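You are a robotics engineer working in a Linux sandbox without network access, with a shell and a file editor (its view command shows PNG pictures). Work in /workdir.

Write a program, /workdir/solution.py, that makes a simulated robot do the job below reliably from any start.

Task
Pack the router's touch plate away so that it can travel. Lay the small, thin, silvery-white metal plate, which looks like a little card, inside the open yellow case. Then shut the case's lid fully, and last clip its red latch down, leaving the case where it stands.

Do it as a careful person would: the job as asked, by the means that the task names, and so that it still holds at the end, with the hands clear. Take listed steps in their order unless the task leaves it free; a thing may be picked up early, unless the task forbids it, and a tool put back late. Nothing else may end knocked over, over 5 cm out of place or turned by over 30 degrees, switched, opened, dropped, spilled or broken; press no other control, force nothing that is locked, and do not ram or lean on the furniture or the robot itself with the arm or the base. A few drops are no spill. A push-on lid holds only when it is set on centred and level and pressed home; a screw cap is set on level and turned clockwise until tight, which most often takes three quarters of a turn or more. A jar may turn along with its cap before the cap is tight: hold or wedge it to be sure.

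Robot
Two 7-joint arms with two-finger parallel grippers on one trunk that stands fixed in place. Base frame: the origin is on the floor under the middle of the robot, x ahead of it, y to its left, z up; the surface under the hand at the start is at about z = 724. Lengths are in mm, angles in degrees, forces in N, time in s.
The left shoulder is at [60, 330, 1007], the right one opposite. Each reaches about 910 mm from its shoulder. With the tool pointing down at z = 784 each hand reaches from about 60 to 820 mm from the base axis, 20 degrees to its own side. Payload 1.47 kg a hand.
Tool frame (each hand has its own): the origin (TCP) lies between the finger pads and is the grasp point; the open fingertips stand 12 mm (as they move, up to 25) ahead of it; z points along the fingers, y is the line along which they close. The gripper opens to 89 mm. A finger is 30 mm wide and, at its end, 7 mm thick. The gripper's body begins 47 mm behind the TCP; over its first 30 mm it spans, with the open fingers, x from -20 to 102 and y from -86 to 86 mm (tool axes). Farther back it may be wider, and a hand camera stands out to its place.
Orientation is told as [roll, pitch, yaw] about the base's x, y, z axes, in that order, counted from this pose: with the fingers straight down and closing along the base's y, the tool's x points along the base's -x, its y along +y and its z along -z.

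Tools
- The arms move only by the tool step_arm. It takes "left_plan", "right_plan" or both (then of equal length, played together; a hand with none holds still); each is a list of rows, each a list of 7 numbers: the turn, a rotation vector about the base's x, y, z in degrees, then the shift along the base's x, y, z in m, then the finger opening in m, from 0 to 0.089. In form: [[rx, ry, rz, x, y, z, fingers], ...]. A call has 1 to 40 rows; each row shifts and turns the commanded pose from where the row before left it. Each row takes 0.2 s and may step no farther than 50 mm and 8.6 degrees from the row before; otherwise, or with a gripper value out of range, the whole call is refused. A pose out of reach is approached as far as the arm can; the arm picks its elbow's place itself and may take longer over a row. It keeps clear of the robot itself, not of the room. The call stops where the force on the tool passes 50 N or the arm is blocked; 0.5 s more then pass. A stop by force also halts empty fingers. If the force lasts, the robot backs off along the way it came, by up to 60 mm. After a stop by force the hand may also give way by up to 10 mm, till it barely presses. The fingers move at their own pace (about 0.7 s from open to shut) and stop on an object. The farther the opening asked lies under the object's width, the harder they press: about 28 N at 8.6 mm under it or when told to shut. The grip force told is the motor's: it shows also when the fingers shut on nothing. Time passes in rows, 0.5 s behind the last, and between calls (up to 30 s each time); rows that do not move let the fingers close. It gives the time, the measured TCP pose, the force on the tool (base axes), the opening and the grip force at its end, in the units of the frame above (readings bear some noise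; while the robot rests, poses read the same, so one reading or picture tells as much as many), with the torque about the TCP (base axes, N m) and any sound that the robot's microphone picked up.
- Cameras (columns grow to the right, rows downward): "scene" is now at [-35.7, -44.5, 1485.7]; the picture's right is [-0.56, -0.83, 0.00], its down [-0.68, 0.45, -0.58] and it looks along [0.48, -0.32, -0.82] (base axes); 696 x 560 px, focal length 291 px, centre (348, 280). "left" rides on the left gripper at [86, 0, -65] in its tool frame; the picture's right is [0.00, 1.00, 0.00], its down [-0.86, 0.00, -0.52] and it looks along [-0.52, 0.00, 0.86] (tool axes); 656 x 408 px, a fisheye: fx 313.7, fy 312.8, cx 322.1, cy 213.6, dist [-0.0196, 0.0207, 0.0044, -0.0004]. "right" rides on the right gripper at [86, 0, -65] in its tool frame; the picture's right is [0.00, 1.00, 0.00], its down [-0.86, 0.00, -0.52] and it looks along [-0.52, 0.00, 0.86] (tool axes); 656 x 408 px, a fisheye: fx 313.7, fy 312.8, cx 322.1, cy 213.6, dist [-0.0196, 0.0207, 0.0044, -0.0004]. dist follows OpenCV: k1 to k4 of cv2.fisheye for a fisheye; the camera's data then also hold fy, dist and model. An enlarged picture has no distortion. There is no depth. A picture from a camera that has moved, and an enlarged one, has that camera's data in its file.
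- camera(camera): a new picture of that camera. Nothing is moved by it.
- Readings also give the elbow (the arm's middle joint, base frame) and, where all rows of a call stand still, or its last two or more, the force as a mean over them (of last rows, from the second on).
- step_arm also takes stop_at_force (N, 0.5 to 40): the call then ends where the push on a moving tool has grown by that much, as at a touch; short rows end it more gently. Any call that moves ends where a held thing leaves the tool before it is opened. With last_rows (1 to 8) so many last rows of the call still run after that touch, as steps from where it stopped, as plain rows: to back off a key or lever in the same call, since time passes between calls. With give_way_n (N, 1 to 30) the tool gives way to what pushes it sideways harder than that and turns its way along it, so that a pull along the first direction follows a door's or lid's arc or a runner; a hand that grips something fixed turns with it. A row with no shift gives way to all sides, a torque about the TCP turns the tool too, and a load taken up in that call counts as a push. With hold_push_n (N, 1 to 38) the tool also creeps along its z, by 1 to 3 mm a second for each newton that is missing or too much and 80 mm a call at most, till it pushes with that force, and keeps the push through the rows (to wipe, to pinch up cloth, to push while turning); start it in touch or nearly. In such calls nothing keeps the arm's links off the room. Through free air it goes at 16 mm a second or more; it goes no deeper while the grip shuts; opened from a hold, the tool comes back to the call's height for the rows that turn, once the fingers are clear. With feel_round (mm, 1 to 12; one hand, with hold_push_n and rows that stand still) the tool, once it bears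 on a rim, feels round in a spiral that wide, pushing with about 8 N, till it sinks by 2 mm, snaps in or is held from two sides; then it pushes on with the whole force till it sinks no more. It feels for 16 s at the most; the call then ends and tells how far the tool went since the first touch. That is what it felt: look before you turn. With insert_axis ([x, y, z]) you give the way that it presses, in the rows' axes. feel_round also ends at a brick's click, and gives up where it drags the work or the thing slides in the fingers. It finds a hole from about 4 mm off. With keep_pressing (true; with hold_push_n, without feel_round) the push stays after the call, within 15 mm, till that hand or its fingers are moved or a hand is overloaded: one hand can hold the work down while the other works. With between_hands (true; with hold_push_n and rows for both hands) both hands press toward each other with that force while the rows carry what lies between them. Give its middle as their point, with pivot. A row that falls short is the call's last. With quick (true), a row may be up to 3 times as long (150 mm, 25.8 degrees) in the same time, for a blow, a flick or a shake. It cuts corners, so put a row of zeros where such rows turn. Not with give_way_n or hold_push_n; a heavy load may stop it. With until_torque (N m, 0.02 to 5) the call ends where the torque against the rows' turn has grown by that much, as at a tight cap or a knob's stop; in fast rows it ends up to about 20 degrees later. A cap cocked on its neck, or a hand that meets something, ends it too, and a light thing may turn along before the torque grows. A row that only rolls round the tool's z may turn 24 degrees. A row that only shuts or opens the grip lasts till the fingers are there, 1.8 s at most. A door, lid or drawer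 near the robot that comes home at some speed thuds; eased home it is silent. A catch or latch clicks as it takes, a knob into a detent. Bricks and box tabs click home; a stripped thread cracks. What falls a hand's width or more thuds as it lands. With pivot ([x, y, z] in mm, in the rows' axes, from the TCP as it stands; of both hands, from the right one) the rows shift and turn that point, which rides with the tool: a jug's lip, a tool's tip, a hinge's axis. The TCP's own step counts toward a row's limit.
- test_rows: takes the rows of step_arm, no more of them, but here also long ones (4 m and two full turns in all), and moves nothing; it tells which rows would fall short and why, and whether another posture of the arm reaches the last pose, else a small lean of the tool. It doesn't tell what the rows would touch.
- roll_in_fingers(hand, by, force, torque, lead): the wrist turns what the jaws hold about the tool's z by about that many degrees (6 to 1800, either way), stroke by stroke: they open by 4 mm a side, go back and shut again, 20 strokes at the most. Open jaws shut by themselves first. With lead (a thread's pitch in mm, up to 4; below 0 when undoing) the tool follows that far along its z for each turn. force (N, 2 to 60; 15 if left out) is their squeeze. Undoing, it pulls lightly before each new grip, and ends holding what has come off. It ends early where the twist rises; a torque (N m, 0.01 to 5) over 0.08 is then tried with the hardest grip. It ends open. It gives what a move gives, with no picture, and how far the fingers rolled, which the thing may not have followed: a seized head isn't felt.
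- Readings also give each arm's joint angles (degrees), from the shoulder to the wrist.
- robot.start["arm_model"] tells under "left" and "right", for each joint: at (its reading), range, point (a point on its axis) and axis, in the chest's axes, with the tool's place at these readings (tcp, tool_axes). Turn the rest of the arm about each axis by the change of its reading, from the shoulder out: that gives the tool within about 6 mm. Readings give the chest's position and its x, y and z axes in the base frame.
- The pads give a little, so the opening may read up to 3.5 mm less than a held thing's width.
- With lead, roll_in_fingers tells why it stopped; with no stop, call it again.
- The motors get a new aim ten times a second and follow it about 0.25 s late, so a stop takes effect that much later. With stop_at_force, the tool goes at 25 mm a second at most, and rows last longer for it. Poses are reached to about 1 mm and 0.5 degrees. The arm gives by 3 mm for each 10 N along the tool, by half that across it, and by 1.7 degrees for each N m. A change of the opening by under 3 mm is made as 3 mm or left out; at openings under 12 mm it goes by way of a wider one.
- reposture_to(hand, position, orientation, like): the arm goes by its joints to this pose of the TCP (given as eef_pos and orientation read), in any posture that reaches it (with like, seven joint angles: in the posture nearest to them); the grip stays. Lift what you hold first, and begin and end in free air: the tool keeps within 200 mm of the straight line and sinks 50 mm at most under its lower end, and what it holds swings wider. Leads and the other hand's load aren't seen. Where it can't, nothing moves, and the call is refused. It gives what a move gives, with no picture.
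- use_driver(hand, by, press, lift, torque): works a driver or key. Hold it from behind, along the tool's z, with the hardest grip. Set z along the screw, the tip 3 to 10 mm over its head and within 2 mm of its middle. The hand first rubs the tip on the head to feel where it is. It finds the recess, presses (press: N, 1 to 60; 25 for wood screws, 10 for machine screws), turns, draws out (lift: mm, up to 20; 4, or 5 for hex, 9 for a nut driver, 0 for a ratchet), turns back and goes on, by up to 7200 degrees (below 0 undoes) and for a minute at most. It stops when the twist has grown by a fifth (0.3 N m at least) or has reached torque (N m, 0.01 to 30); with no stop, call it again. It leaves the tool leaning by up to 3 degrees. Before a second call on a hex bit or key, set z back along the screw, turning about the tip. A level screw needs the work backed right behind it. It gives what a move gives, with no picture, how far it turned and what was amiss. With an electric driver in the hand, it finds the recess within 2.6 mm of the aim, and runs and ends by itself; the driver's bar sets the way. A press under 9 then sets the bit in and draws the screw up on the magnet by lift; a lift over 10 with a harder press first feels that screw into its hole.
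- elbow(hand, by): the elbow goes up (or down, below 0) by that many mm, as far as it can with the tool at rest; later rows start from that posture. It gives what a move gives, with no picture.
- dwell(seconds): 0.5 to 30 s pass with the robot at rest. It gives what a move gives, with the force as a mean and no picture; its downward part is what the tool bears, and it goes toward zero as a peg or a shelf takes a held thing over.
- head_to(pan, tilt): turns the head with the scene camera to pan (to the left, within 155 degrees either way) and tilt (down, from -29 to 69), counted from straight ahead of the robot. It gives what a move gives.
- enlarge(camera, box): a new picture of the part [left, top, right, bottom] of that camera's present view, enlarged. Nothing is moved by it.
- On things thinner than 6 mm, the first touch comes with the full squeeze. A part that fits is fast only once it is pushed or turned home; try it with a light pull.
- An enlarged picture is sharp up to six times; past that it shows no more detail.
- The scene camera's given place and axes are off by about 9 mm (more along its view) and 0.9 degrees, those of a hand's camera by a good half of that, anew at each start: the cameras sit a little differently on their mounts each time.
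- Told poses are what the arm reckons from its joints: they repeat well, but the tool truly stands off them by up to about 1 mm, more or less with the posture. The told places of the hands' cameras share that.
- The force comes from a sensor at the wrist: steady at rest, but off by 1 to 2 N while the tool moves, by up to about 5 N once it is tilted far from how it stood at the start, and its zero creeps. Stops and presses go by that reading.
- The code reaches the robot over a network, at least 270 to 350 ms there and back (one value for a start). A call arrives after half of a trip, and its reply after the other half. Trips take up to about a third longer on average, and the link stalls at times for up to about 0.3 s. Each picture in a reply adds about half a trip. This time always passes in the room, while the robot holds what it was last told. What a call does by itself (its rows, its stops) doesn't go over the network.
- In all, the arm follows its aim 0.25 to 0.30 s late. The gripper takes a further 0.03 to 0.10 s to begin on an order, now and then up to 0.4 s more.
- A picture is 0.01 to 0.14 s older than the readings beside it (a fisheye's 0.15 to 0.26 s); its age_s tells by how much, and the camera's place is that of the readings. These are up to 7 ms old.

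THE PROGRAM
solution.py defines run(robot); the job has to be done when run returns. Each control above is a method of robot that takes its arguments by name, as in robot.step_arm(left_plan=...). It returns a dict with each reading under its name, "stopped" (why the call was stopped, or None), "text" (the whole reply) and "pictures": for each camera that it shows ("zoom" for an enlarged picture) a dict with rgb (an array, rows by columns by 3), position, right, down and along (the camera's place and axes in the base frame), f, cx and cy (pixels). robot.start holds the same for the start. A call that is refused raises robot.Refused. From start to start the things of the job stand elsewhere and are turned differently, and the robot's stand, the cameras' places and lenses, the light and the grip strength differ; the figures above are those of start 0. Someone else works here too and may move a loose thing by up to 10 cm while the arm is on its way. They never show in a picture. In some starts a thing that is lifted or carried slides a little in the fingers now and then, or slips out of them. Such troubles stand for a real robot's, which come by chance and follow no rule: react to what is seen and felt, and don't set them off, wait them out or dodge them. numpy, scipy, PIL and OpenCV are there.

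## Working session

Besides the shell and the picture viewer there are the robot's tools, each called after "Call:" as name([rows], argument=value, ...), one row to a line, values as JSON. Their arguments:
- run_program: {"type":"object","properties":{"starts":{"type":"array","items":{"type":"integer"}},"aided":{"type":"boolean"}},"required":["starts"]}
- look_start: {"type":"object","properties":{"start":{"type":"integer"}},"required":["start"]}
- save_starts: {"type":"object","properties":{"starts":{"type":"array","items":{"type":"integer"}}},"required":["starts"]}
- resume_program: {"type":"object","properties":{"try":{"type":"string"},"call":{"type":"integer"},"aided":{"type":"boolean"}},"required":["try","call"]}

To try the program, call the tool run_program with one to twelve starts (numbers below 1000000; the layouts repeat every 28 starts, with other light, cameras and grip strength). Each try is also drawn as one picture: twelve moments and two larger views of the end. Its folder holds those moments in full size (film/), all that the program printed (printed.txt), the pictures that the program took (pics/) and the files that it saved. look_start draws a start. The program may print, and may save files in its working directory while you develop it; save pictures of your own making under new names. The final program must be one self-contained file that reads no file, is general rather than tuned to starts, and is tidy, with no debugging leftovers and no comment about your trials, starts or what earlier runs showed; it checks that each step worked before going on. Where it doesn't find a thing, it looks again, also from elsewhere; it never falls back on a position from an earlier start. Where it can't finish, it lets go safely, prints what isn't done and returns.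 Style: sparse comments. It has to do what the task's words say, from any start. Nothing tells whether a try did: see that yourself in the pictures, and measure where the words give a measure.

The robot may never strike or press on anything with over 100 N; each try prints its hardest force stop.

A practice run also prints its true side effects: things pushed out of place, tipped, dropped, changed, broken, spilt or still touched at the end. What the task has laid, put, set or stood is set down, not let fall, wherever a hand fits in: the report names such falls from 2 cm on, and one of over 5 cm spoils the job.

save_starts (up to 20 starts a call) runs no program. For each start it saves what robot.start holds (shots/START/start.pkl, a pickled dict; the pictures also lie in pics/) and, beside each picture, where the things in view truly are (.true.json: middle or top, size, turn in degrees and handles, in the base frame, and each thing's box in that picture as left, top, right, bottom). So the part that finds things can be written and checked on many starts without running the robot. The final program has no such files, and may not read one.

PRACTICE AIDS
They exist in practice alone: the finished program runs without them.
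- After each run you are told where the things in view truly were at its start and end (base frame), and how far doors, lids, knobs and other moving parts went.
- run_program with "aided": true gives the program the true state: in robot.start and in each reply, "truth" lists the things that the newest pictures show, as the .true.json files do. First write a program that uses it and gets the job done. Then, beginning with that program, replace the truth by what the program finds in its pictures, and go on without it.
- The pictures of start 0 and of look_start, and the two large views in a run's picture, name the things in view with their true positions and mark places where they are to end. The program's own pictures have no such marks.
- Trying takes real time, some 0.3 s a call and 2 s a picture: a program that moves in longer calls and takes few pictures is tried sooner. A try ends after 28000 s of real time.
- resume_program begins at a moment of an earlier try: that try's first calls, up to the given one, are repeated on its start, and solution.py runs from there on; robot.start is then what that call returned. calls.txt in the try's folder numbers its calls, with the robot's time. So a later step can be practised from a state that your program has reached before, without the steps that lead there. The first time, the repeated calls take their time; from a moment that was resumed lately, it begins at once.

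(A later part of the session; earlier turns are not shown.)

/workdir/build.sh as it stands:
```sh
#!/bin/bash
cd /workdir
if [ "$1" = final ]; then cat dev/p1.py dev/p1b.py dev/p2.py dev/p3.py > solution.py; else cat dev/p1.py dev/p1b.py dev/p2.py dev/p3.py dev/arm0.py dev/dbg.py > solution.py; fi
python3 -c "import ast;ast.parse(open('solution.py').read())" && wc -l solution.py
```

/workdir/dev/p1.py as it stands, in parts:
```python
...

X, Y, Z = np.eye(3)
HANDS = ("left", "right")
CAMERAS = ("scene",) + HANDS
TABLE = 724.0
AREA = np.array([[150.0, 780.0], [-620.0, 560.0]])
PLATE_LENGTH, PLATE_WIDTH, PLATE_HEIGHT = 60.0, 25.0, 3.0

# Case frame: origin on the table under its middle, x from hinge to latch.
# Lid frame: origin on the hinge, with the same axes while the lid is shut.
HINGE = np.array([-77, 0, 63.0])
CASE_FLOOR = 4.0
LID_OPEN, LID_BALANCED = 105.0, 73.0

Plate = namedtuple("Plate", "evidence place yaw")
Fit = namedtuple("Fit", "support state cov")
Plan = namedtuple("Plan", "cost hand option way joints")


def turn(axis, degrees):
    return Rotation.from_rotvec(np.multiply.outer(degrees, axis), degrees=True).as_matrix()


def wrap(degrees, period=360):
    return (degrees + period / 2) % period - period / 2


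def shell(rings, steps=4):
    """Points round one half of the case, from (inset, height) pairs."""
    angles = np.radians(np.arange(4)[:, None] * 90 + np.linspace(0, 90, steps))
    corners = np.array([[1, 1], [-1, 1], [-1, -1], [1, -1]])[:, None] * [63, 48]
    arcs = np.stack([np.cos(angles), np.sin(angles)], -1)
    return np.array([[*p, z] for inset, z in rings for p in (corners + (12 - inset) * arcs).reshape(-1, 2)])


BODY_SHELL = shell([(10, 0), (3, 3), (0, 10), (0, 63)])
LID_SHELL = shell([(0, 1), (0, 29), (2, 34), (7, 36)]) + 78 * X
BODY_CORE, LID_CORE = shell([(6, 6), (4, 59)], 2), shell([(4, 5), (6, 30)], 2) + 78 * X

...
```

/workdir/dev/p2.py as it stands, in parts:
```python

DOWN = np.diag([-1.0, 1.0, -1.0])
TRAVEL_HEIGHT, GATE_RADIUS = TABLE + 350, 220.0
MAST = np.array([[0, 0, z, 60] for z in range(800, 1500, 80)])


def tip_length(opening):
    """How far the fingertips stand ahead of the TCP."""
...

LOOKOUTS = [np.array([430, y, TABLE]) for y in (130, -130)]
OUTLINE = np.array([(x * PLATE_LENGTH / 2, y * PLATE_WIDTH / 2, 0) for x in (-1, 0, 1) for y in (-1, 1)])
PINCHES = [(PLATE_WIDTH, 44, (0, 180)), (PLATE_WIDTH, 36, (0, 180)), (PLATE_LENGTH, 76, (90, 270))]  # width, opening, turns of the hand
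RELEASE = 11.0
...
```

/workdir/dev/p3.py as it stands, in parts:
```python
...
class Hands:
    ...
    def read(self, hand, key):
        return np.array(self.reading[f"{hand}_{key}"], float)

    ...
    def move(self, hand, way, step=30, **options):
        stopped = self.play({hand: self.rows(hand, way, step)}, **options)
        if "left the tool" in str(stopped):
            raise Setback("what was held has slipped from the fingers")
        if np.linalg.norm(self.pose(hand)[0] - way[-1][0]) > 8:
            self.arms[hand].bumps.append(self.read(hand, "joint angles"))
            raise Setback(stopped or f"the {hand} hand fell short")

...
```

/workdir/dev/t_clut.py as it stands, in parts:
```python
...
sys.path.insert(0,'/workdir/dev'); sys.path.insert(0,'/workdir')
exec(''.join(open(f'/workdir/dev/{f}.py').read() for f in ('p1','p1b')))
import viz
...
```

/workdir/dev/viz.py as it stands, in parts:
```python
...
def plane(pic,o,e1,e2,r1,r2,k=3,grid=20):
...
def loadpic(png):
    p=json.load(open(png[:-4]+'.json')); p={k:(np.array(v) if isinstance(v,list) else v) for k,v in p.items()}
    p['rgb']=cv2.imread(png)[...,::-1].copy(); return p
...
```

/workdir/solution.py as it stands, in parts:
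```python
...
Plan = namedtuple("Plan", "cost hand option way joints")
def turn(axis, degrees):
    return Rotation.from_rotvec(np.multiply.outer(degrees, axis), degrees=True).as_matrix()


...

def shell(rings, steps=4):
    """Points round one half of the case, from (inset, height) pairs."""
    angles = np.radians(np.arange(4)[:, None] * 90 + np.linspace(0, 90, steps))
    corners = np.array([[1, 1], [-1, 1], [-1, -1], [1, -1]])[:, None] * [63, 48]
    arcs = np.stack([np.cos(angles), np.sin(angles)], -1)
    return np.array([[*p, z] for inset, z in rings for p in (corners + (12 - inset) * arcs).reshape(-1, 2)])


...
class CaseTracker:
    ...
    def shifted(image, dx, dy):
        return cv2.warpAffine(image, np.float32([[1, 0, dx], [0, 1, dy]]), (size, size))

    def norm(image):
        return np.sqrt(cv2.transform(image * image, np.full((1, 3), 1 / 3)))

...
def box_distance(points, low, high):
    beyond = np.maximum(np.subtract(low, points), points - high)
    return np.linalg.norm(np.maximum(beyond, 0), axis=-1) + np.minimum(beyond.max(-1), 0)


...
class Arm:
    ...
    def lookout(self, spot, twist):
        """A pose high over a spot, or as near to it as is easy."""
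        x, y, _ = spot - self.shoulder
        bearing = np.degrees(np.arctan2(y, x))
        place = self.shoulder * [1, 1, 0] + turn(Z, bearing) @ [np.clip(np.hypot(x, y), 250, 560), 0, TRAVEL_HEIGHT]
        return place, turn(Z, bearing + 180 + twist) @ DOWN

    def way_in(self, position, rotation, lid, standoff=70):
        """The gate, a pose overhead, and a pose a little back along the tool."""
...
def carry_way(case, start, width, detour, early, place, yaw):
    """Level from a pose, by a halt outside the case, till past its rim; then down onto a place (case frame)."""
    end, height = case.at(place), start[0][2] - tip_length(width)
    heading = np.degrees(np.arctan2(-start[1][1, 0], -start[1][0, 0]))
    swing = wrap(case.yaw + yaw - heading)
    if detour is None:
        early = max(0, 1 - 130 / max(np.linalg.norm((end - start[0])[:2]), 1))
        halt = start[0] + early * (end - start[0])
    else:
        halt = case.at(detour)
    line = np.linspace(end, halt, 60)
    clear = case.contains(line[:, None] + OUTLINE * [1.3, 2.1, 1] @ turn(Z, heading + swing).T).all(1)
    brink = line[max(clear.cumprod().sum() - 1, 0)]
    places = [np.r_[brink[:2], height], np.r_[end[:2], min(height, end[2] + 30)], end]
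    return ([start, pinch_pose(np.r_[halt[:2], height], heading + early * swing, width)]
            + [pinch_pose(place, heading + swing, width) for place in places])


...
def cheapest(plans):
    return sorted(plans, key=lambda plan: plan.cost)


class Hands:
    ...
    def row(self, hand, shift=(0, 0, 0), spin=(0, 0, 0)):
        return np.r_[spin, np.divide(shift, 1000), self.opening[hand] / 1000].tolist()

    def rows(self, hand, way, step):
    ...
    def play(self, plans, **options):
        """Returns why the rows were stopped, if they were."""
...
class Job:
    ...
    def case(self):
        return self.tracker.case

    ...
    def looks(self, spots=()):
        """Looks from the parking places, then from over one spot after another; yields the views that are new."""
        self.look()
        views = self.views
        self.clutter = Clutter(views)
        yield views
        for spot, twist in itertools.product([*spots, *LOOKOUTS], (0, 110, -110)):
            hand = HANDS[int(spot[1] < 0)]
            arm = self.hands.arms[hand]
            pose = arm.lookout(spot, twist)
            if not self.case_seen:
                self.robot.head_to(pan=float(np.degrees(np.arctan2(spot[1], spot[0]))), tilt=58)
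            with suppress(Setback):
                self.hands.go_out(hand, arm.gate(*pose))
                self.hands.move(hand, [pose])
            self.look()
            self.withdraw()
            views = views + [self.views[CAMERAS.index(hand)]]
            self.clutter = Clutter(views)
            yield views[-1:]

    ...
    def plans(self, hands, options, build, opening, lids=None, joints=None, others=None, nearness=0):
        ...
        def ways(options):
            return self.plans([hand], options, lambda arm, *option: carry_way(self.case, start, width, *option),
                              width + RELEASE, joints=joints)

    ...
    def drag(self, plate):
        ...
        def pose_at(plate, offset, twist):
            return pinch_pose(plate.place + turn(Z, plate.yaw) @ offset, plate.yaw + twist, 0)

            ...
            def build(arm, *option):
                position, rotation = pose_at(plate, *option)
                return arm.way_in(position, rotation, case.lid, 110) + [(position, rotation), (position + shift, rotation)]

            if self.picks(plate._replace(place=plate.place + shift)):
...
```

Call:
resume_program(try="runs/023_start23", call=27, aided=true)

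```text
start 23: the program ran to its end; ended at 459 s after 156 calls; force stops 0; side effects: touch plate tipped; picture: runs/024_start23/film.png
truly, at the start (base frame, mm): aluminium touch plate middle [342.0, 47.0, 725.0], turned -88.0 degrees; yellow case top [592.0, -70.0, 728.0], turned -75.0 degrees; tool case lid middle [558.0, 54.0, 853.0], turned to 105.0 degrees (shut 0.0, open 105.0); red case latch middle [557.0, 60.0, 956.0], turned to 80.0 degrees (shut 0.0, open 80.0); blast gate middle [497.0, -460.0, 1152.0], slid to 0.0 (shut 0.0, open 68.0); control box plug middle [650.0, 300.0, 774.0], turned 180.0 degrees; orange-ringed surfacing router bit middle [545.0, 410.0, 755.0], turned 180.0 degrees
truly, at the end (base frame, mm): tool case lid middle [590.0, -69.0, 820.0], turned to -0.0 degrees (shut 0.0, open 105.0); red case latch middle [614.0, -148.0, 778.0], turned to -0.0 degrees (shut 0.0, open 80.0); blast gate middle [497.0, -460.0, 1152.0], slid to 0.0 (shut 0.0, open 68.0); yellow-ringed vee router bit middle [545.0, 500.0, 759.0], turned 180.0 degrees; extractor switch middle [338.0, -345.0, 665.0], slid to -0.0 (shut 0.0, open 30.0)
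truly, parts that move: tool case lid turns from 0 (shut) to 105 (open) degrees: 105 at the start, -0 to 105 on the way, -0 at the end; red case latch turns from 0 (shut) to 80 (open) degrees: 80 at the start, -0 to 80 on the way, -0 at the end; blast gate slides from 0 (shut) to 68 (open) mm: 0 at the start, 0 to 0 on the way, 0 at the end; extractor switch slides from 0 (shut) to 30 (open) mm: -0 at the start, -0 to -0 on the way, -0 at the end; pliers handle turns from -14 (shut) to 8 (open) degrees: 0 at the start, 0 to 0 on the way, 0 at the end
.0 J=[26, 30, 3, 116, 46, 22, 95] r p=[625.1, -179.4, 781.2] F=[0.0, -0.2, 0.0] w=0.0 J=[14, 36, -1, 99, 12, 47, 76]   
   t=439 step r p=[628.4, -188.7, 851.1] F=[0.0, -0.4, 0.0] w=0.0 J=[13, 30, -2, 96, 11, 55, 77]   
   t=444 step r p=[272.9, -277.3, 1073.6] F=[-0.1, 0.3, -0.1] w=0.0 J=[14, -51, 0, 139, 0, 92, 86]   
   t=446 repo r p=[216.1, -485.9, 1073.8] F=[-0.2, -0.2, -0.3] w=0.0 J=[-45, -51, 0, 139, 0, 92, 75]   
   t=448 step r p=[215.8, -485.9, 1073.7] F=[-0.1, -0.2, 0.1] w=88.8 J=[-45, -51, 0, 139, 0, 92, 75]   
   t=450 step l p=[549.1, 63.0, 838.6] F=[0.4, 0.4, 0.5] w=0.0 J=[26, 18, -1, 121, 40, 29, 99]   
   t=454 step l p=[252.1, 223.7, 1073.3] F=[-0.2, 0.1, 0.3] w=0.0 J=[26, -52, 2, 140, 2, 92, 134]   
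   t=457 repo l p=[215.8, 485.7, 1073.8] F=[0.1, 0.4, -0.2] w=0.0 J=[-45, -51, 0, 139, 0, 92, 75]   
   t=459 step l p=[216.1, 485.4, 1073.9] F=[-0.2, 0.0, 0.0] w=88.8 J=[-45, -51, 0, 139, 0, 92, 75]   
Done: plate in the case, lid shut, latch clipped.
real 759 cpu 100
```

```bash
cd /workdir; grep -o 'plate \[.*\|stow_plate.*' runs/024_start23/printed.txt | uniq; grep -n -i "tipped" -r runs/*/printed.txt | head; cat shots/0/pics/*scene.true.json | python3 -m json.tool | grep -A25 -i '"aluminium' | tr -d ' \n'
```

```text
plate [387.0, -79.0, 736.0] -128.0 90
plate [376.0, -70.0, 725.0] -128.0 180
stow_plate: the fingers missed the plate
plate [379.0, -72.0, 726.0] -128.0 180
plate [379.0, -72.0, 797.0] -128.0 180
plate [453.0, -77.0, 798.0] -142.0 180
plate [584.0, -84.0, 759.0] -165.0 180
plate [582.0, -84.0, 735.0] -165.0 180
plate [583.0, -84.0, 730.0] -165.0 180
plate [583.0, -84.0, 729.0] -165.0 180
plate [584.0, -84.0, 730.0] -164.0 180
plate [583.0, -86.0, 729.0] -165.0 180
plate [583.0, -86.0, 730.0] -164.0 180
plate [582.0, -85.0, 729.0] -163.0 180
"name":"aluminiumtouchplate","centre":[392.0,-34.0,725.0],"size":[60.0,25.0,3.0],"yaw":38.0,"tilt":0,"foot_top_z":[724.0,727.0],"box":[258,329,280,343]},{"name":"yellowcase",
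```

View /workdir/runs/024_start23/film.png

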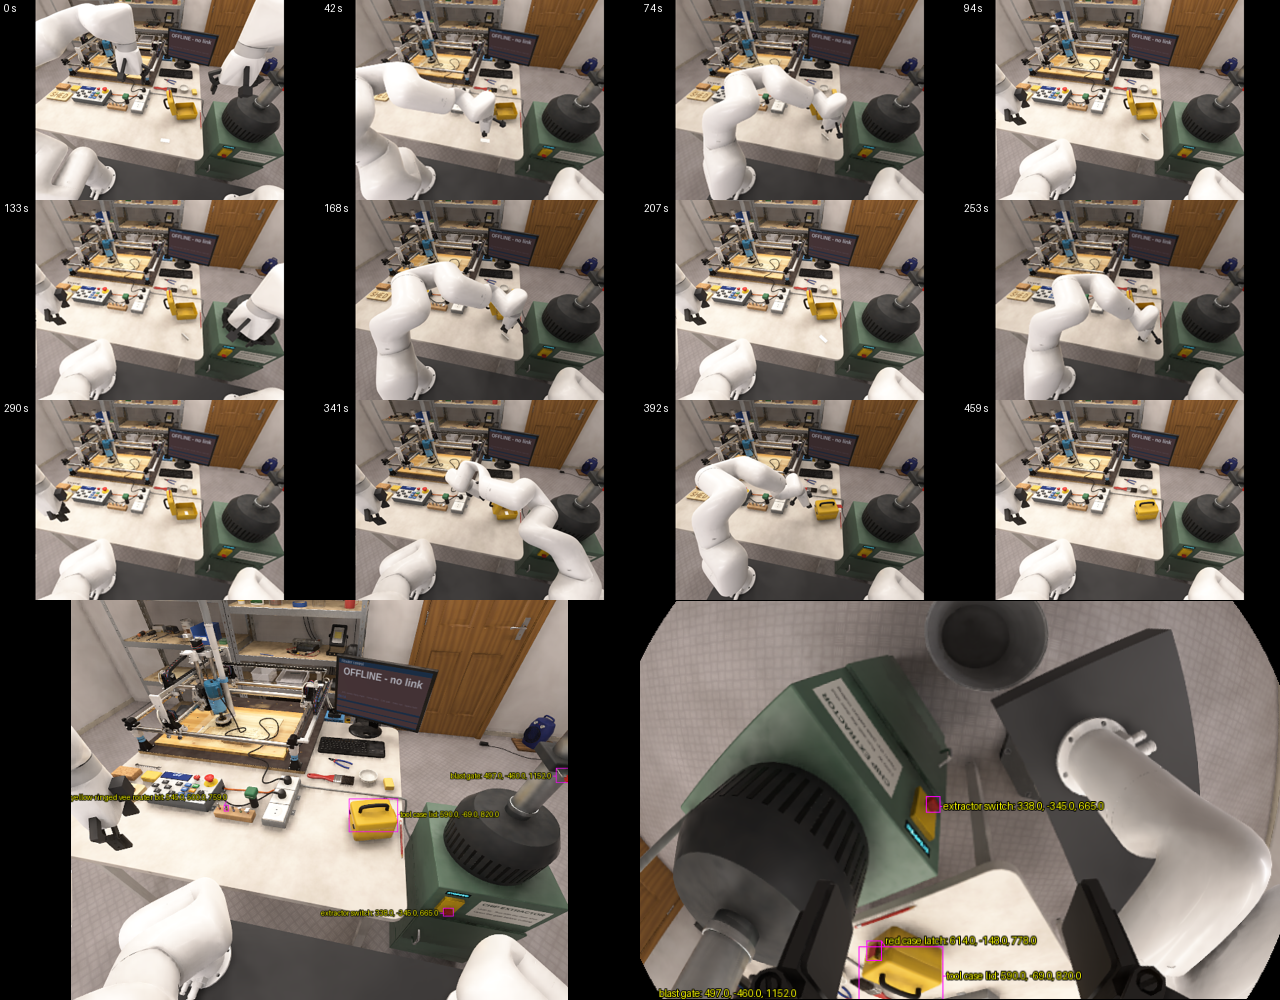

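```bash
cd /workdir; ls runs/024_start23/pics | grep -v json | tr '\n' ' ' | cut -c1-900; echo; ls runs/023_start23/pics | grep -v json | head -14 | tr '\n' ' '; cat dev/v1.py
```

```text
039_scene.png 040_left.png 041_right.png 045_scene.png 046_left.png 047_right.png 051_scene.png 052_left.png 053_right.png 061_scene.png 062_left.png 063_right.png 072_scene.png 073_left.png 074_right.png 076_scene.png 077_left.png 078_right.png 091_scene.png 092_left.png 093_right.png 098_scene.png 099_left.png 100_right.png 102_scene.png 103_left.png 104_right.png 113_scene.png 114_left.png 115_right.png 122_scene.png 123_left.png 124_right.png 130_scene.png 131_left.png 132_right.png 136_scene.png 137_left.png 138_right.png 148_scene.png 149_left.png 150_right.png 154_scene.png 155_left.png 156_right.png 166_scene.png 167_left.png 168_right.png 169_scene.png 170_left.png 171_right.png 175_scene.png 176_left.png 177_right.png 182_scene.png 183_left.png 184_right.png 

000_left.png 000_right.png 000_scene.png 005_scene.png 006_left.png 007_right.png 012_scene.png 013_left.png 014_right.png 017_scene.png 018_left.png 019_right.png 037_scene.png 038_left.png import sys,glob; sys.path.insert(0,'/workdir/dev')
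from viz import *
d,x,y=sys.argv[1],float(sys.argv[2]),float(sys.argv[3]); a,b=int(sys.argv[4]),int(sys.argv[5]); z=float(sys.argv[6]) if len(sys.argv)>6 else 727
ims=[]
for f in sorted(glob.glob(d+'/pics/*.png')):
    n=int(f.split('/')[-1][:3])
    if a<=n<=b:
        p=loadpic(f); im=plane(p,np.array([x,y,z]),np.array([0,-1,0.]),np.array([1,0,0.]),(-100,100),(-100,100),1.3,0)
        if im.max()>0:
            cv2.putText(im,f.split('/')[-1][:-4]+' '+str(np.round(p['position']).astype(int)),(2,12),0,0.38,(255,0,0),1); ims.append(im)
ims=ims[:30]
while len(ims)%6: ims.append(0*ims[0])
cv2.imwrite('tmp/a.png',np.vstack([np.hstack(ims[i:i+6]) for i in range(0,len(ims),6)]))
```

```bash
cd /workdir; python3 - <<'E'
import sys; sys.path.insert(0,'dev')
from viz import *
ims=[]
for f,c in [('runs/023_start23/pics/013_left.png',(342,48)),('runs/023_start23/pics/018_left.png',(342,48)),('runs/024_start23/pics/099_left.png',(377,-70)),('runs/024_start23/pics/103_left.png',(377,-70))]:
    p=loadpic(f); ims.append(plane(p,np.array([*c,727]),np.array([0,-1,0.]),np.array([1,0,0.]),(-45,45),(-45,45),3.5,0))
cv2.imwrite('tmp/a.png',np.hstack(ims))
E
```

```text
(no output)
```

View /workdir/tmp/a.png

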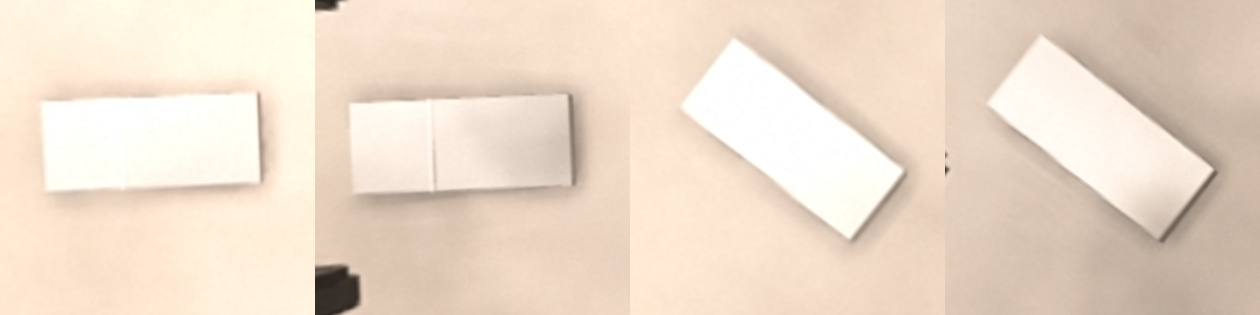

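```bash
cd /workdir; for d in runs/*; do n=$(grep -c "left the tool" $d/printed.txt 2>/dev/null); if [ "${n:-0}" -gt 0 ]; then echo "$d $n slips: $(grep -A3 'left the tool' $d/printed.txt | grep -o 'plate \[.*' | tr '\n' ';')"; fi; done; grep -h -B1 "left the tool" runs/02[0-3]*/printed.txt | cut -c1-110
```

```text
runs/019_start1 2 slips: plate [315.0, -144.0, 725.0] -122.0 0;
runs/019_start2 2 slips: plate [364.0, 93.0, 737.0] 119.0 42;plate [368.0, 96.0, 725.0] 117.0 0;
runs/020_start2 2 slips: plate [302.0, 58.0, 730.0] 88.0 1;plate [302.0, 58.0, 729.0] 88.0 0;
runs/021_start10 2 slips: plate [305.0, -96.0, 725.0] -47.0 0;
runs/021_start5 2 slips: plate [550.0, -83.0, 727.0] 38.0 0;plate [550.0, -83.0, 725.0] 38.0 0;
runs/021_start9 2 slips: plate [441.0, -259.0, 725.0] 90.0 0;
runs/022_start12 2 slips: plate [250.0, -14.0, 725.0] 112.0 0;
runs/022_start9 6 slips: plate [381.0, -198.0, 727.0] 118.0 3;plate [381.0, -198.0, 725.0] 118.0 0;plate [501.0, -264.0, 725.0] 117.0 180;plate [563.0, -285.0, 730.0] 90.0 0;plate [563.0, -285.0, 729.0] 90.0 0;
runs/023_start23 1 slips: plate [387.0, -79.0, 736.0] -128.0 90;
runs/023_start24 2 slips: plate [269.0, -79.0, 725.0] 56.0 0;plate [466.0, -99.0, 725.0] 111.0 0;
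runs/023_start31 1 slips: plate [408.0, 5.0, 725.0] 95.0 0;
runs/023_start33 3 slips: plate [548.0, -82.0, 725.0] 33.0 0;plate [536.0, -84.0, 726.0] 79.0 3;plate [536.0, -84.0, 725.0] 80.0 0;plate [540.0, -226.0, 729.0] 37.0 0;
runs/023_start37 4 slips: plate [362.0, -209.0, 725.0] -165.0 0;plate [436.0, -233.0, 725.0] -147.0 0;plate [495.0, -212.0, 725.0] -135.0 0;plate [448.0, -153.0, 725.0] -126.0 0;
   t=252 step l p=[353.7, 206.1, 834.1] F=[0.3, -0.1, -0.2] w=24.8 J=[17, -16, 6, 158, 3, 38, 137]   | case [3
   t=255 step l p=[298.9, 61.1, 833.5] F=[0.1, -0.1, 0.1] w=14.4 J=[29, -8, 19, 150, 4, 38, 137] STOP stopped 
   t=256 step l p=[299.0, 61.2, 833.6] F=[0.0, -0.2, 0.2] w=36.5 J=[29, -8, 19, 150, 4, 38, 137]   | case [311
stow_plate: stopped in row 8 (left hand): the held thing left the tool; the commanded pose is now the measured
--
   t=70 step r p=[289.2, -96.1, 823.9] F=[0.4, -0.2, -0.4] w=24.8 J=[46, -12, -1, 157, 0, 36, -90]   | case [5
   t=72 step r p=[338.3, -97.8, 823.4] F=[0.3, 0.0, -0.4] w=13.3 J=[43, -6, -4, 150, 0, 35, -91] STOP stopped 
   t=74 step r p=[338.3, -97.4, 823.6] F=[0.5, 0.3, -0.2] w=36.0 J=[43, -6, -3, 150, -1, 35, -91]   
stow_plate: stopped in row 3 (right hand): the held thing left the tool; the commanded pose is now the measure
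--
   t=267 step r p=[547.6, -85.8, 748.7] F=[-0.9, -0.6, 3.2] w=24.8 J=[25, 33, 2, 110, -2, 37, -10]   | case [5
   t=271 step r p=[547.3, -86.1, 823.8] F=[-0.2, 0.2, 0.4] w=12.8 J=[24, 24, 2, 110, -1, 46, -11] STOP stopped
   t=272 step r p=[547.4, -86.2, 823.7] F=[0.1, 0.5, 0.2] w=36.0 J=[24, 24, 2, 110, -1, 46, -11]   | case [575
stow_plate: stopped in row 8 (right hand): the held thing left the tool; the commanded pose is now the measure
--
   t=221 step r p=[447.4, -262.1, 749.7] F=[1.1, -0.9, 2.8] w=24.7 J=[12, 12, -2, 145, 1, 23, -80]   | case [5
   t=225 step r p=[446.6, -261.4, 824.4] F=[0.4, -0.4, 0.4] w=9.1 J=[12, 0, -2, 144, 0, 36, -80] STOP stopped 
   t=227 step r p=[446.7, -261.4, 824.4] F=[0.3, -0.3, 0.2] w=36.0 J=[12, 0, -2, 144, 0, 36, -79]   
stow_plate: stopped in row 8 (right hand): the held thing left the tool; the commanded pose is now the measure
--
   t=126 step r p=[250.5, -15.4, 749.0] F=[0.0, -0.1, 2.6] w=24.8 J=[55, 9, 4, 150, -2, 21, -50]   | case [349
   t=130 step r p=[249.5, -15.8, 779.2] F=[-0.2, -0.2, -0.3] w=9.2 J=[54, 3, 4, 150, 0, 26, -51] STOP stopped 
   t=131 step r p=[249.5, -15.8, 779.0] F=[-0.1, -0.1, 0.1] w=36.0 J=[54, 3, 4, 150, 0, 27, -51]   
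stow_plate: stopped in row 4 (right hand): the held thing left the tool; the commanded pose is now the measure
--
 LOOK True [ 592.  -304.1   90.   104.7  724.5] sd [1.5 1.8 0.4 0.4] err [-1.  -1.1  0.  -0.3] 1.9s
   t=72 step l p=[396.2, -195.6, 825.7] F=[0.0, 0.6, -0.2] w=13.9 J=[47, 39, 14, 87, -11, 56, -4] STOP stopped
   t=74 step l p=[396.2, -195.7, 825.9] F=[-0.2, 0.3, -0.2] w=36.0 J=[47, 39, 14, 87, -11, 56, -4]   | case [5
stow_plate: stopped in row 9 (left hand): the held thing left the tool; the commanded pose is now the measured
--
 LOOK True [ 592.4 -302.2   90.   104.7  724.5] sd [0.8 1.1 0.3 0.5] err [-0.6  0.8 -0.  -0.3] 1.9s
   t=150 step r p=[558.4, -267.1, 824.8] F=[-0.1, -0.5, 0.8] w=14.4 J=[15, 18, -8, 120, 4, 43, -90] STOP stopp
   t=152 step r p=[558.2, -267.1, 824.5] F=[0.1, -0.3, 0.5] w=36.5 J=[15, 17, -8, 120, 4, 43, -90]   
stow_plate: stopped in row 6 (right hand): the held thing left the tool; the commanded pose is now the measure
--
 LOOK True [ 592.6 -301.5   90.3  105.   724.7] sd [0.4 0.4 0.2 0.5] err [-0.4  1.5  0.3 -0. ] 3.6s
   t=371 step r p=[592.6, -278.8, 807.5] F=[0.9, -0.7, 0.3] w=13.9 J=[12, 25, -7, 112, 4, 43, -88] STOP stoppe
   t=373 step r p=[592.6, -278.8, 807.6] F=[1.1, -0.7, 0.3] w=36.0 J=[12, 24, -7, 113, 4, 43, -88]   | case [5
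stow_plate: stopped in row 10 (right hand): the held thing left the tool; the commanded pose is now the measur
--
   t=70 step l p=[342.8, 49.9, 821.2] F=[-1.0, -0.1, -0.6] w=24.8 J=[41, 1, 4, 143, 0, 36, -43]   | case [592.
   t=74 step l p=[399.4, -91.0, 821.2] F=[-0.4, -0.2, 0.1] w=13.9 J=[39, 25, 13, 110, -7, 46, -95] STOP stoppe
--
   t=138 step r p=[270.2, -75.7, 749.6] F=[0.6, 0.3, 2.3] w=24.8 J=[46, 4, 4, 158, -1, 19, -5]   | case [586.0
   t=143 step r p=[269.8, -76.3, 821.2] F=[0.1, 0.1, -0.5] w=12.7 J=[46, -11, 5, 156, 1, 35, -7] STOP stopped 
--
 LOOK True [ 583.7 -130.3  108.6  105.2  724.5] sd [0.6 0.8 0.2 0.5] err [-2.3  2.7  0.6  0.2] 4.1s
   t=228 step r p=[490.1, -100.4, 821.7] F=[0.1, 0.2, -0.4] w=12.7 J=[32, 16, -4, 123, 2, 41, -88] STOP stoppe
--
 LOOK True [617.6 -92.5 241.1 105.1 723.7] sd [1.2 1.2 0.3 0.6] err [-2.4 -0.5  0.1  0.1] 3.2s
   t=76 step l p=[440.7, -15.7, 820.5] F=[-0.1, -0.3, 0.1] w=12.7 J=[37, 20, 6, 117, -3, 43, -45] STOP stopped
--
   t=65 step r p=[549.9, -83.4, 749.6] F=[0.0, -0.1, 0.2] w=24.8 J=[26, 33, 0, 110, 0, 37, -11]   | case [575.
   t=69 step r p=[549.2, -83.9, 816.5] F=[-0.1, -0.1, 0.3] w=12.9 J=[26, 25, 1, 109, 0, 45, -11] STOP stopped 
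--
   t=139 step r p=[549.2, -82.5, 821.1] F=[0.0, -0.1, 0.1] w=24.8 J=[27, 25, 0, 109, 0, 46, -6]   | case [575.
   t=141 step r p=[498.5, -95.4, 820.5] F=[-0.3, -0.4, 0.1] w=12.9 J=[28, 17, 1, 122, -1, 41, -5] STOP stopped
--
 LOOK True [ 572.9 -246.3  220.1  106.5  724.2] sd [0.6 0.4 0.3 2.3] err [-2.1  0.7 -0.9  1.5] 2.4s
   t=367 step r p=[544.4, -243.3, 812.7] F=[0.0, -0.1, 0.3] w=14.0 J=[16, 17, -6, 123, 3, 40, 148] STOP stoppe
--
 LOOK True [ 593.6 -303.8   89.7  105.5  723.8] sd [1.5 1.5 0.4 0.4] err [ 0.6 -0.8 -0.3  0.5] 4.0s
   t=73 step l p=[386.9, -197.2, 820.6] F=[0.4, 0.6, -0.3] w=13.2 J=[56, 38, 2, 88, -2, 54, 59] STOP stopped i
--
   t=146 step r p=[361.7, -206.7, 820.9] F=[-0.2, 0.2, -0.3] w=24.8 J=[21, -12, 1, 157, 0, 35, 6]   | case [59
   t=148 step r p=[465.0, -240.5, 820.7] F=[0.1, -0.1, 0.1] w=13.2 J=[17, 4, -5, 139, 1, 37, -24] STOP stopped
--
 LOOK True [ 591.3 -299.9   89.8  107.3  724. ] sd [0.7 0.8 0.2 2.8] err [-1.7  3.1 -0.2  2.3] 3.5s
   t=227 step r p=[506.2, -214.7, 820.7] F=[0.1, -0.1, 0.2] w=13.2 J=[11, 11, 4, 130, -1, 39, -37] STOP stoppe
--
 LOOK True [ 591.8 -302.4   89.8  105.4  724.2] sd [0.6 0.7 0.3 0.5] err [-1.2  0.6 -0.2  0.4] 2.4s
   t=414 step r p=[477.8, -178.2, 821.3] F=[0.2, -0.1, 0.0] w=14.4 J=[22, 9, -2, 133, 1, 38, -41] STOP stopped
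```

```bash
cd /workdir; python3 - <<'E'
import re
p1=open('dev/p1.py').read(); p1b=open('dev/p1b.py').read(); p2=open('dev/p2.py').read(); p3=open('dev/p3.py').read()
p2=p2[:p2.index('\n\nLOOKOUTS = ')]
p2=p2.replace('''

DOWN = np.diag([-1.0, 1.0, -1.0])
TRAVEL_HEIGHT, GATE_RADIUS = TABLE + 350, 220.0
MAST = np.array([[0, 0, z, 60] for z in range(800, 1500, 80)])
''','')
old=p1[p1.index('X, Y, Z = np.eye(3)'):p1.index('Plate = namedtuple')]
new='''X, Y, Z = np.eye(3)
DOWN = np.diag([-1.0, 1.0, -1.0])
HANDS = ("left", "right")
CAMERAS = ("scene",) + HANDS
MAST = np.array([[0, 0, z, 60] for z in range(800, 1500, 80)])

TABLE = 724.0
AREA = np.array([[150.0, 780.0], [-620.0, 560.0]])
LOOKOUTS = [np.array([430, y, TABLE]) for y in (130, -130)]
TRAVEL_HEIGHT, GATE_RADIUS = TABLE + 350, 220.0

PLATE_LENGTH, PLATE_WIDTH, PLATE_HEIGHT = 60.0, 25.0, 3.0
OUTLINE = np.array([(x * PLATE_LENGTH / 2, y * PLATE_WIDTH / 2, 0) for x in (-1, 0, 1) for y in (-1, 1)])
RELEASE = 11.0

# Case frame: origin on the table under its middle, x from hinge to latch.
# Lid frame: origin on the hinge, with the same axes while the lid is shut.
HINGE = np.array([-77, 0, 63.0])
CASE_FLOOR = 4.0
LID_OPEN, LID_BALANCED = 105.0, 73.0
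BACKSTOP = (-79, 0, 36)
FOLD = [(113, 0, 100), (110, 0, 75), (107, 0, 60), (101, 0, 49), (94, 0, 41), (88, 0, 38)]

# What the planner may choose from for each kind of move.
RING = [np.array([np.cos(a), np.sin(a), 0]) for a in np.radians(np.arange(0, 360, 45))]
PINCHES = [(PLATE_WIDTH, 44, (0, 180)), (PLATE_WIDTH, 36, (0, 180)), (PLATE_LENGTH, 76, (90, 270))]
DETOURS = [(None, 0)] + [((radius * np.cos(a) - 30, radius * np.sin(a), 0), early)
                         for a in np.radians(np.arange(-120, 121, 40)) for radius in (190, 270) for early in (0, 1)]
CARRIES = [(*detour, (x, 0, CASE_FLOOR), yaw) for detour in DETOURS for x in (5, 22) for yaw in range(0, 360, 30)]
CARRIES += [(None, 0, (10, y, CASE_FLOOR), yaw) for y in (-12, 12) for yaw in range(0, 360, 30)]
DRAGS = [((x, y, PLATE_HEIGHT), twist) for x in (0, -16, 16) for y in (0, -11, 11) for twist in range(0, 360, 30)]
EDGE_GRIPS = list(itertools.product((-1, 1), (90, 270), (-15, 0, 15, 30)))
HANDLE_GRIPS = list(itertools.product((0, 180), range(10, 81, 10), (-24, -12, 0, 12, 24)))
POKES = list(itertools.product((-60, -30, 0, 30, 60), (8, 15, 25), (-20, -10, 0, 10, 20)))
RETREATS = list(itertools.product((70, 35, 0), [0 * X] + [140 * side for side in RING]))

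'''
p1=p1.replace(old,new)
for n,s in (('p1',p1),('p1b',p1b),('p2',p2),('p3',p3)): open(f'dev/{n}.py','w').write(s)
E
./build.sh final; awk 'length>120{print FILENAME": "FNR": "$0}' dev/p1.py dev/p1b.py dev/p2.py dev/p3.py; grep -n -B3 -A3 "def tip_length\|class Setback" solution.py; python3 -m pyflakes solution.py 2>&1 | head
```

```text
1048 solution.py
dev/p1b.py: 38:         edges = [shifted(np.maximum(sides, hidden / 2), s * 0.3 * length, t * width / 2) for s in (-1, 0, 1) for t in (-1, 1)]
dev/p2.py: 27:     parts = [np.maximum(box_distance(local, (-75, -60, 0), (75, 60, 63)), -box_distance(local, (-72, -57, 3), (72, 57, 999))),
dev/p2.py: 71:         bearing, heading = (np.degrees(np.arctan2(v[:, 1], v[:, 0])) for v in (positions - self.shoulder, rotations[:, :, 0]))
dev/p2.py: 135:                     + 0.5 * (low.clip(0, 1) * busy)[:, :12].sum(1) + 2 * (low ** 2 * (busy + 0.1))[:, 12:].sum(1) + outboard / 4
dev/p2.py: 183:     corners = np.array([[x, s * y, z] for x in (-15, 15) for s in (-1, 1) for y, z in ((7, 24.5), (14, 14.5))]) @ rotation.T
dev/p3.py: 52:             self.reading = self.robot.step_arm(**{hand + "_plan": rows[first:first + 40] for hand, rows in plans.items()},
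dev/p3.py: 193:             found += [Plan(costs[i], hand, options[i], ways[i], postures[i]) for i in np.flatnonzero(np.isfinite(costs))]
dev/p3.py: 208:         plans = cheapest(plan._replace(cost=plan.cost - plan.option[0] / 10 + 2 * any(plan.option[1])) for plan in plans)
dev/p3.py: 243:         """Comes down on the plate, checking on the way that nothing has moved; `pose_at` gives the pose that touches."""
dev/p3.py: 298:         """Slides a plate that cannot be pinched to where it can, under the shut fingertips; False if there is no way."""
dev/p3.py: 317:                 return arm.way_in(position, rotation, case.lid, 110) + [(position, rotation), (position + shift, rotation)]
dev/p3.py: 329:         self.hands.play({plan.hand: 3 * [self.hands.row(plan.hand)] + count * [self.hands.row(plan.hand, shift / count)]},
dev/p3.py: 435:             angles = np.r_[np.arange(case.lid - 2, goal + 6, -2.5), goal + np.array([5, 3.5, 2.5, 1.8, 1.2, 0.6, 0, -0.5])]
340-        return self.map[cells[..., 1], cells[..., 0]]
341-
342-
343:def tip_length(opening):
344-    """How far the fingertips stand ahead of the TCP."""
345-    return np.interp(opening, [0, 25, 40, 60, 89], [24.5, 24.9, 24.4, 20.8, 12])
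346-
--
524-    return case.at(point) - np.average(corners, 0, np.exp(corners @ outward[:, 0])), rotation
525-
526-
527:class Setback(Exception):
528-    """A step did not go as planned."""
529-
530-
python3.13: No module named pyflakes
```

```bash
cd /workdir; python3 - <<'E'
def sub(f, pairs):
    p=f'dev/{f}.py'; s=open(p).read()
    for a,b in pairs:
        assert s.count(a)==1,(f,a,s.count(a)); s=s.replace(a,b)
    open(p,'w').write(s)
sub('p1b',[('''        edges = [shifted(np.maximum(sides, hidden / 2), s * 0.3 * length, t * width / 2) for s in (-1, 0, 1) for t in (-1, 1)]
''','''        edges = [shifted(np.maximum(sides, hidden / 2), s * 0.3 * length, t * width / 2)
                 for s in (-1, 0, 1) for t in (-1, 1)]
''')])
sub('p2',[('''    parts = [np.maximum(box_distance(local, (-75, -60, 0), (75, 60, 63)), -box_distance(local, (-72, -57, 3), (72, 57, 999))),
''','''    hollow = box_distance(local, (-72, -57, 3), (72, 57, 999))
    parts = [np.maximum(box_distance(local, (-75, -60, 0), (75, 60, 63)), -hollow),
'''),
('''        bearing, heading = (np.degrees(np.arctan2(v[:, 1], v[:, 0])) for v in (positions - self.shoulder, rotations[:, :, 0]))
''','''        bearing, heading = azimuth(positions - self.shoulder), azimuth(rotations[:, :, 0])
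'''),
('''        x, y, _ = spot - self.shoulder
        bearing = np.degrees(np.arctan2(y, x))
        place = self.shoulder * [1, 1, 0] + turn(Z, bearing) @ [np.clip(np.hypot(x, y), 250, 560), 0, TRAVEL_HEIGHT]
''','''        bearing, reach = azimuth(spot - self.shoulder), np.linalg.norm((spot - self.shoulder)[:2])
        place = self.shoulder * [1, 1, 0] + turn(Z, bearing) @ [np.clip(reach, 250, 560), 0, TRAVEL_HEIGHT]
'''),
('''heading = np.degrees(np.arctan2(-start[1][1, 0], -start[1][0, 0]))''','''heading = azimuth(-start[1][:, 0])'''),
('''                    + 0.5 * (low.clip(0, 1) * busy)[:, :12].sum(1) + 2 * (low ** 2 * (busy + 0.1))[:, 12:].sum(1) + outboard / 4
                    + sum(''','''                    + 0.5 * (low.clip(0, 1) * busy)[:, :12].sum(1) + 2 * (low ** 2 * (busy + 0.1))[:, 12:].sum(1)
                    + outboard / 4 + sum('''),
('''    corners = np.array([[x, s * y, z] for x in (-15, 15) for s in (-1, 1) for y, z in ((7, 24.5), (14, 14.5))]) @ rotation.T
''','''    corners = [[x, side * y, z] for x in (-15, 15) for side in (-1, 1) for y, z in ((7, 24.5), (14, 14.5))] @ rotation.T
''')])
sub('p1',[('''def shell(rings''','''def azimuth(vectors):
    return np.degrees(np.arctan2(vectors[..., 1], vectors[..., 0]))


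def shell(rings''')])
sub('p3',[('''            self.reading = self.robot.step_arm(**{hand + "_plan": rows[first:first + 40] for hand, rows in plans.items()},
                                               **options)
''','''            batch = {hand + "_plan": rows[first:first + 40] for hand, rows in plans.items()}
            self.reading = self.robot.step_arm(**batch, **options)
'''),
('''            found += [Plan(costs[i], hand, options[i], ways[i], postures[i]) for i in np.flatnonzero(np.isfinite(costs))]
''','''            found += [Plan(costs[i], hand, options[i], ways[i], postures[i]) for i in np.flatnonzero(costs < np.inf)]
'''),
('''        plans = cheapest(plan._replace(cost=plan.cost - plan.option[0] / 10 + 2 * any(plan.option[1])) for plan in plans)
''','''        plans = cheapest(p._replace(cost=p.cost - p.option[0] / 10 + 2 * any(p.option[1])) for p in plans)
'''),
('''"""Comes down on the plate, checking on the way that nothing has moved; `pose_at` gives the pose that touches."""''',
 '''"""Comes down to the pose that `pose_at` gives for the plate, checking on the way that nothing has moved."""'''),
('''"""Slides a plate that cannot be pinched to where it can, under the shut fingertips; False if there is no way."""''',
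 '''"""Slides a plate under the shut fingertips to where it can be pinched; False if there is no way."""'''),
('''                position, rotation = pose_at(plate, *option)
                return arm.way_in(position, rotation, case.lid, 110) + [(position, rotation), (position + shift, rotation)]
''','''                start = pose_at(plate, *option)
                return arm.way_in(*start, case.lid, 110) + [start, (start[0] + shift, start[1])]
'''),
('''        self.hands.play({plan.hand: 3 * [self.hands.row(plan.hand)] + count * [self.hands.row(plan.hand, shift / count)]},
                        hold_push_n=4)
''','''        rows = 3 * [self.hands.row(plan.hand)] + count * [self.hands.row(plan.hand, shift / count)]
        self.hands.play({plan.hand: rows}, hold_push_n=4)
'''),
('''            angles = np.r_[np.arange(case.lid - 2, goal + 6, -2.5), goal + np.array([5, 3.5, 2.5, 1.8, 1.2, 0.6, 0, -0.5])]
''','''            easing = goal + np.array([5, 3.5, 2.5, 1.8, 1.2, 0.6, 0, -0.5])
            angles = np.r_[np.arange(case.lid - 2, goal + 6, -2.5), easing]
'''),
('''pan=float(np.degrees(np.arctan2(spot[1], spot[0])))''','''pan=float(azimuth(spot))''')])
E
./build.sh final; awk 'length>120{print FILENAME": "FNR": "$0}' solution.py; cp solution.py tmp/final_v1.py; python3 -c "import solution"
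```

```text
1054 solution.py
```

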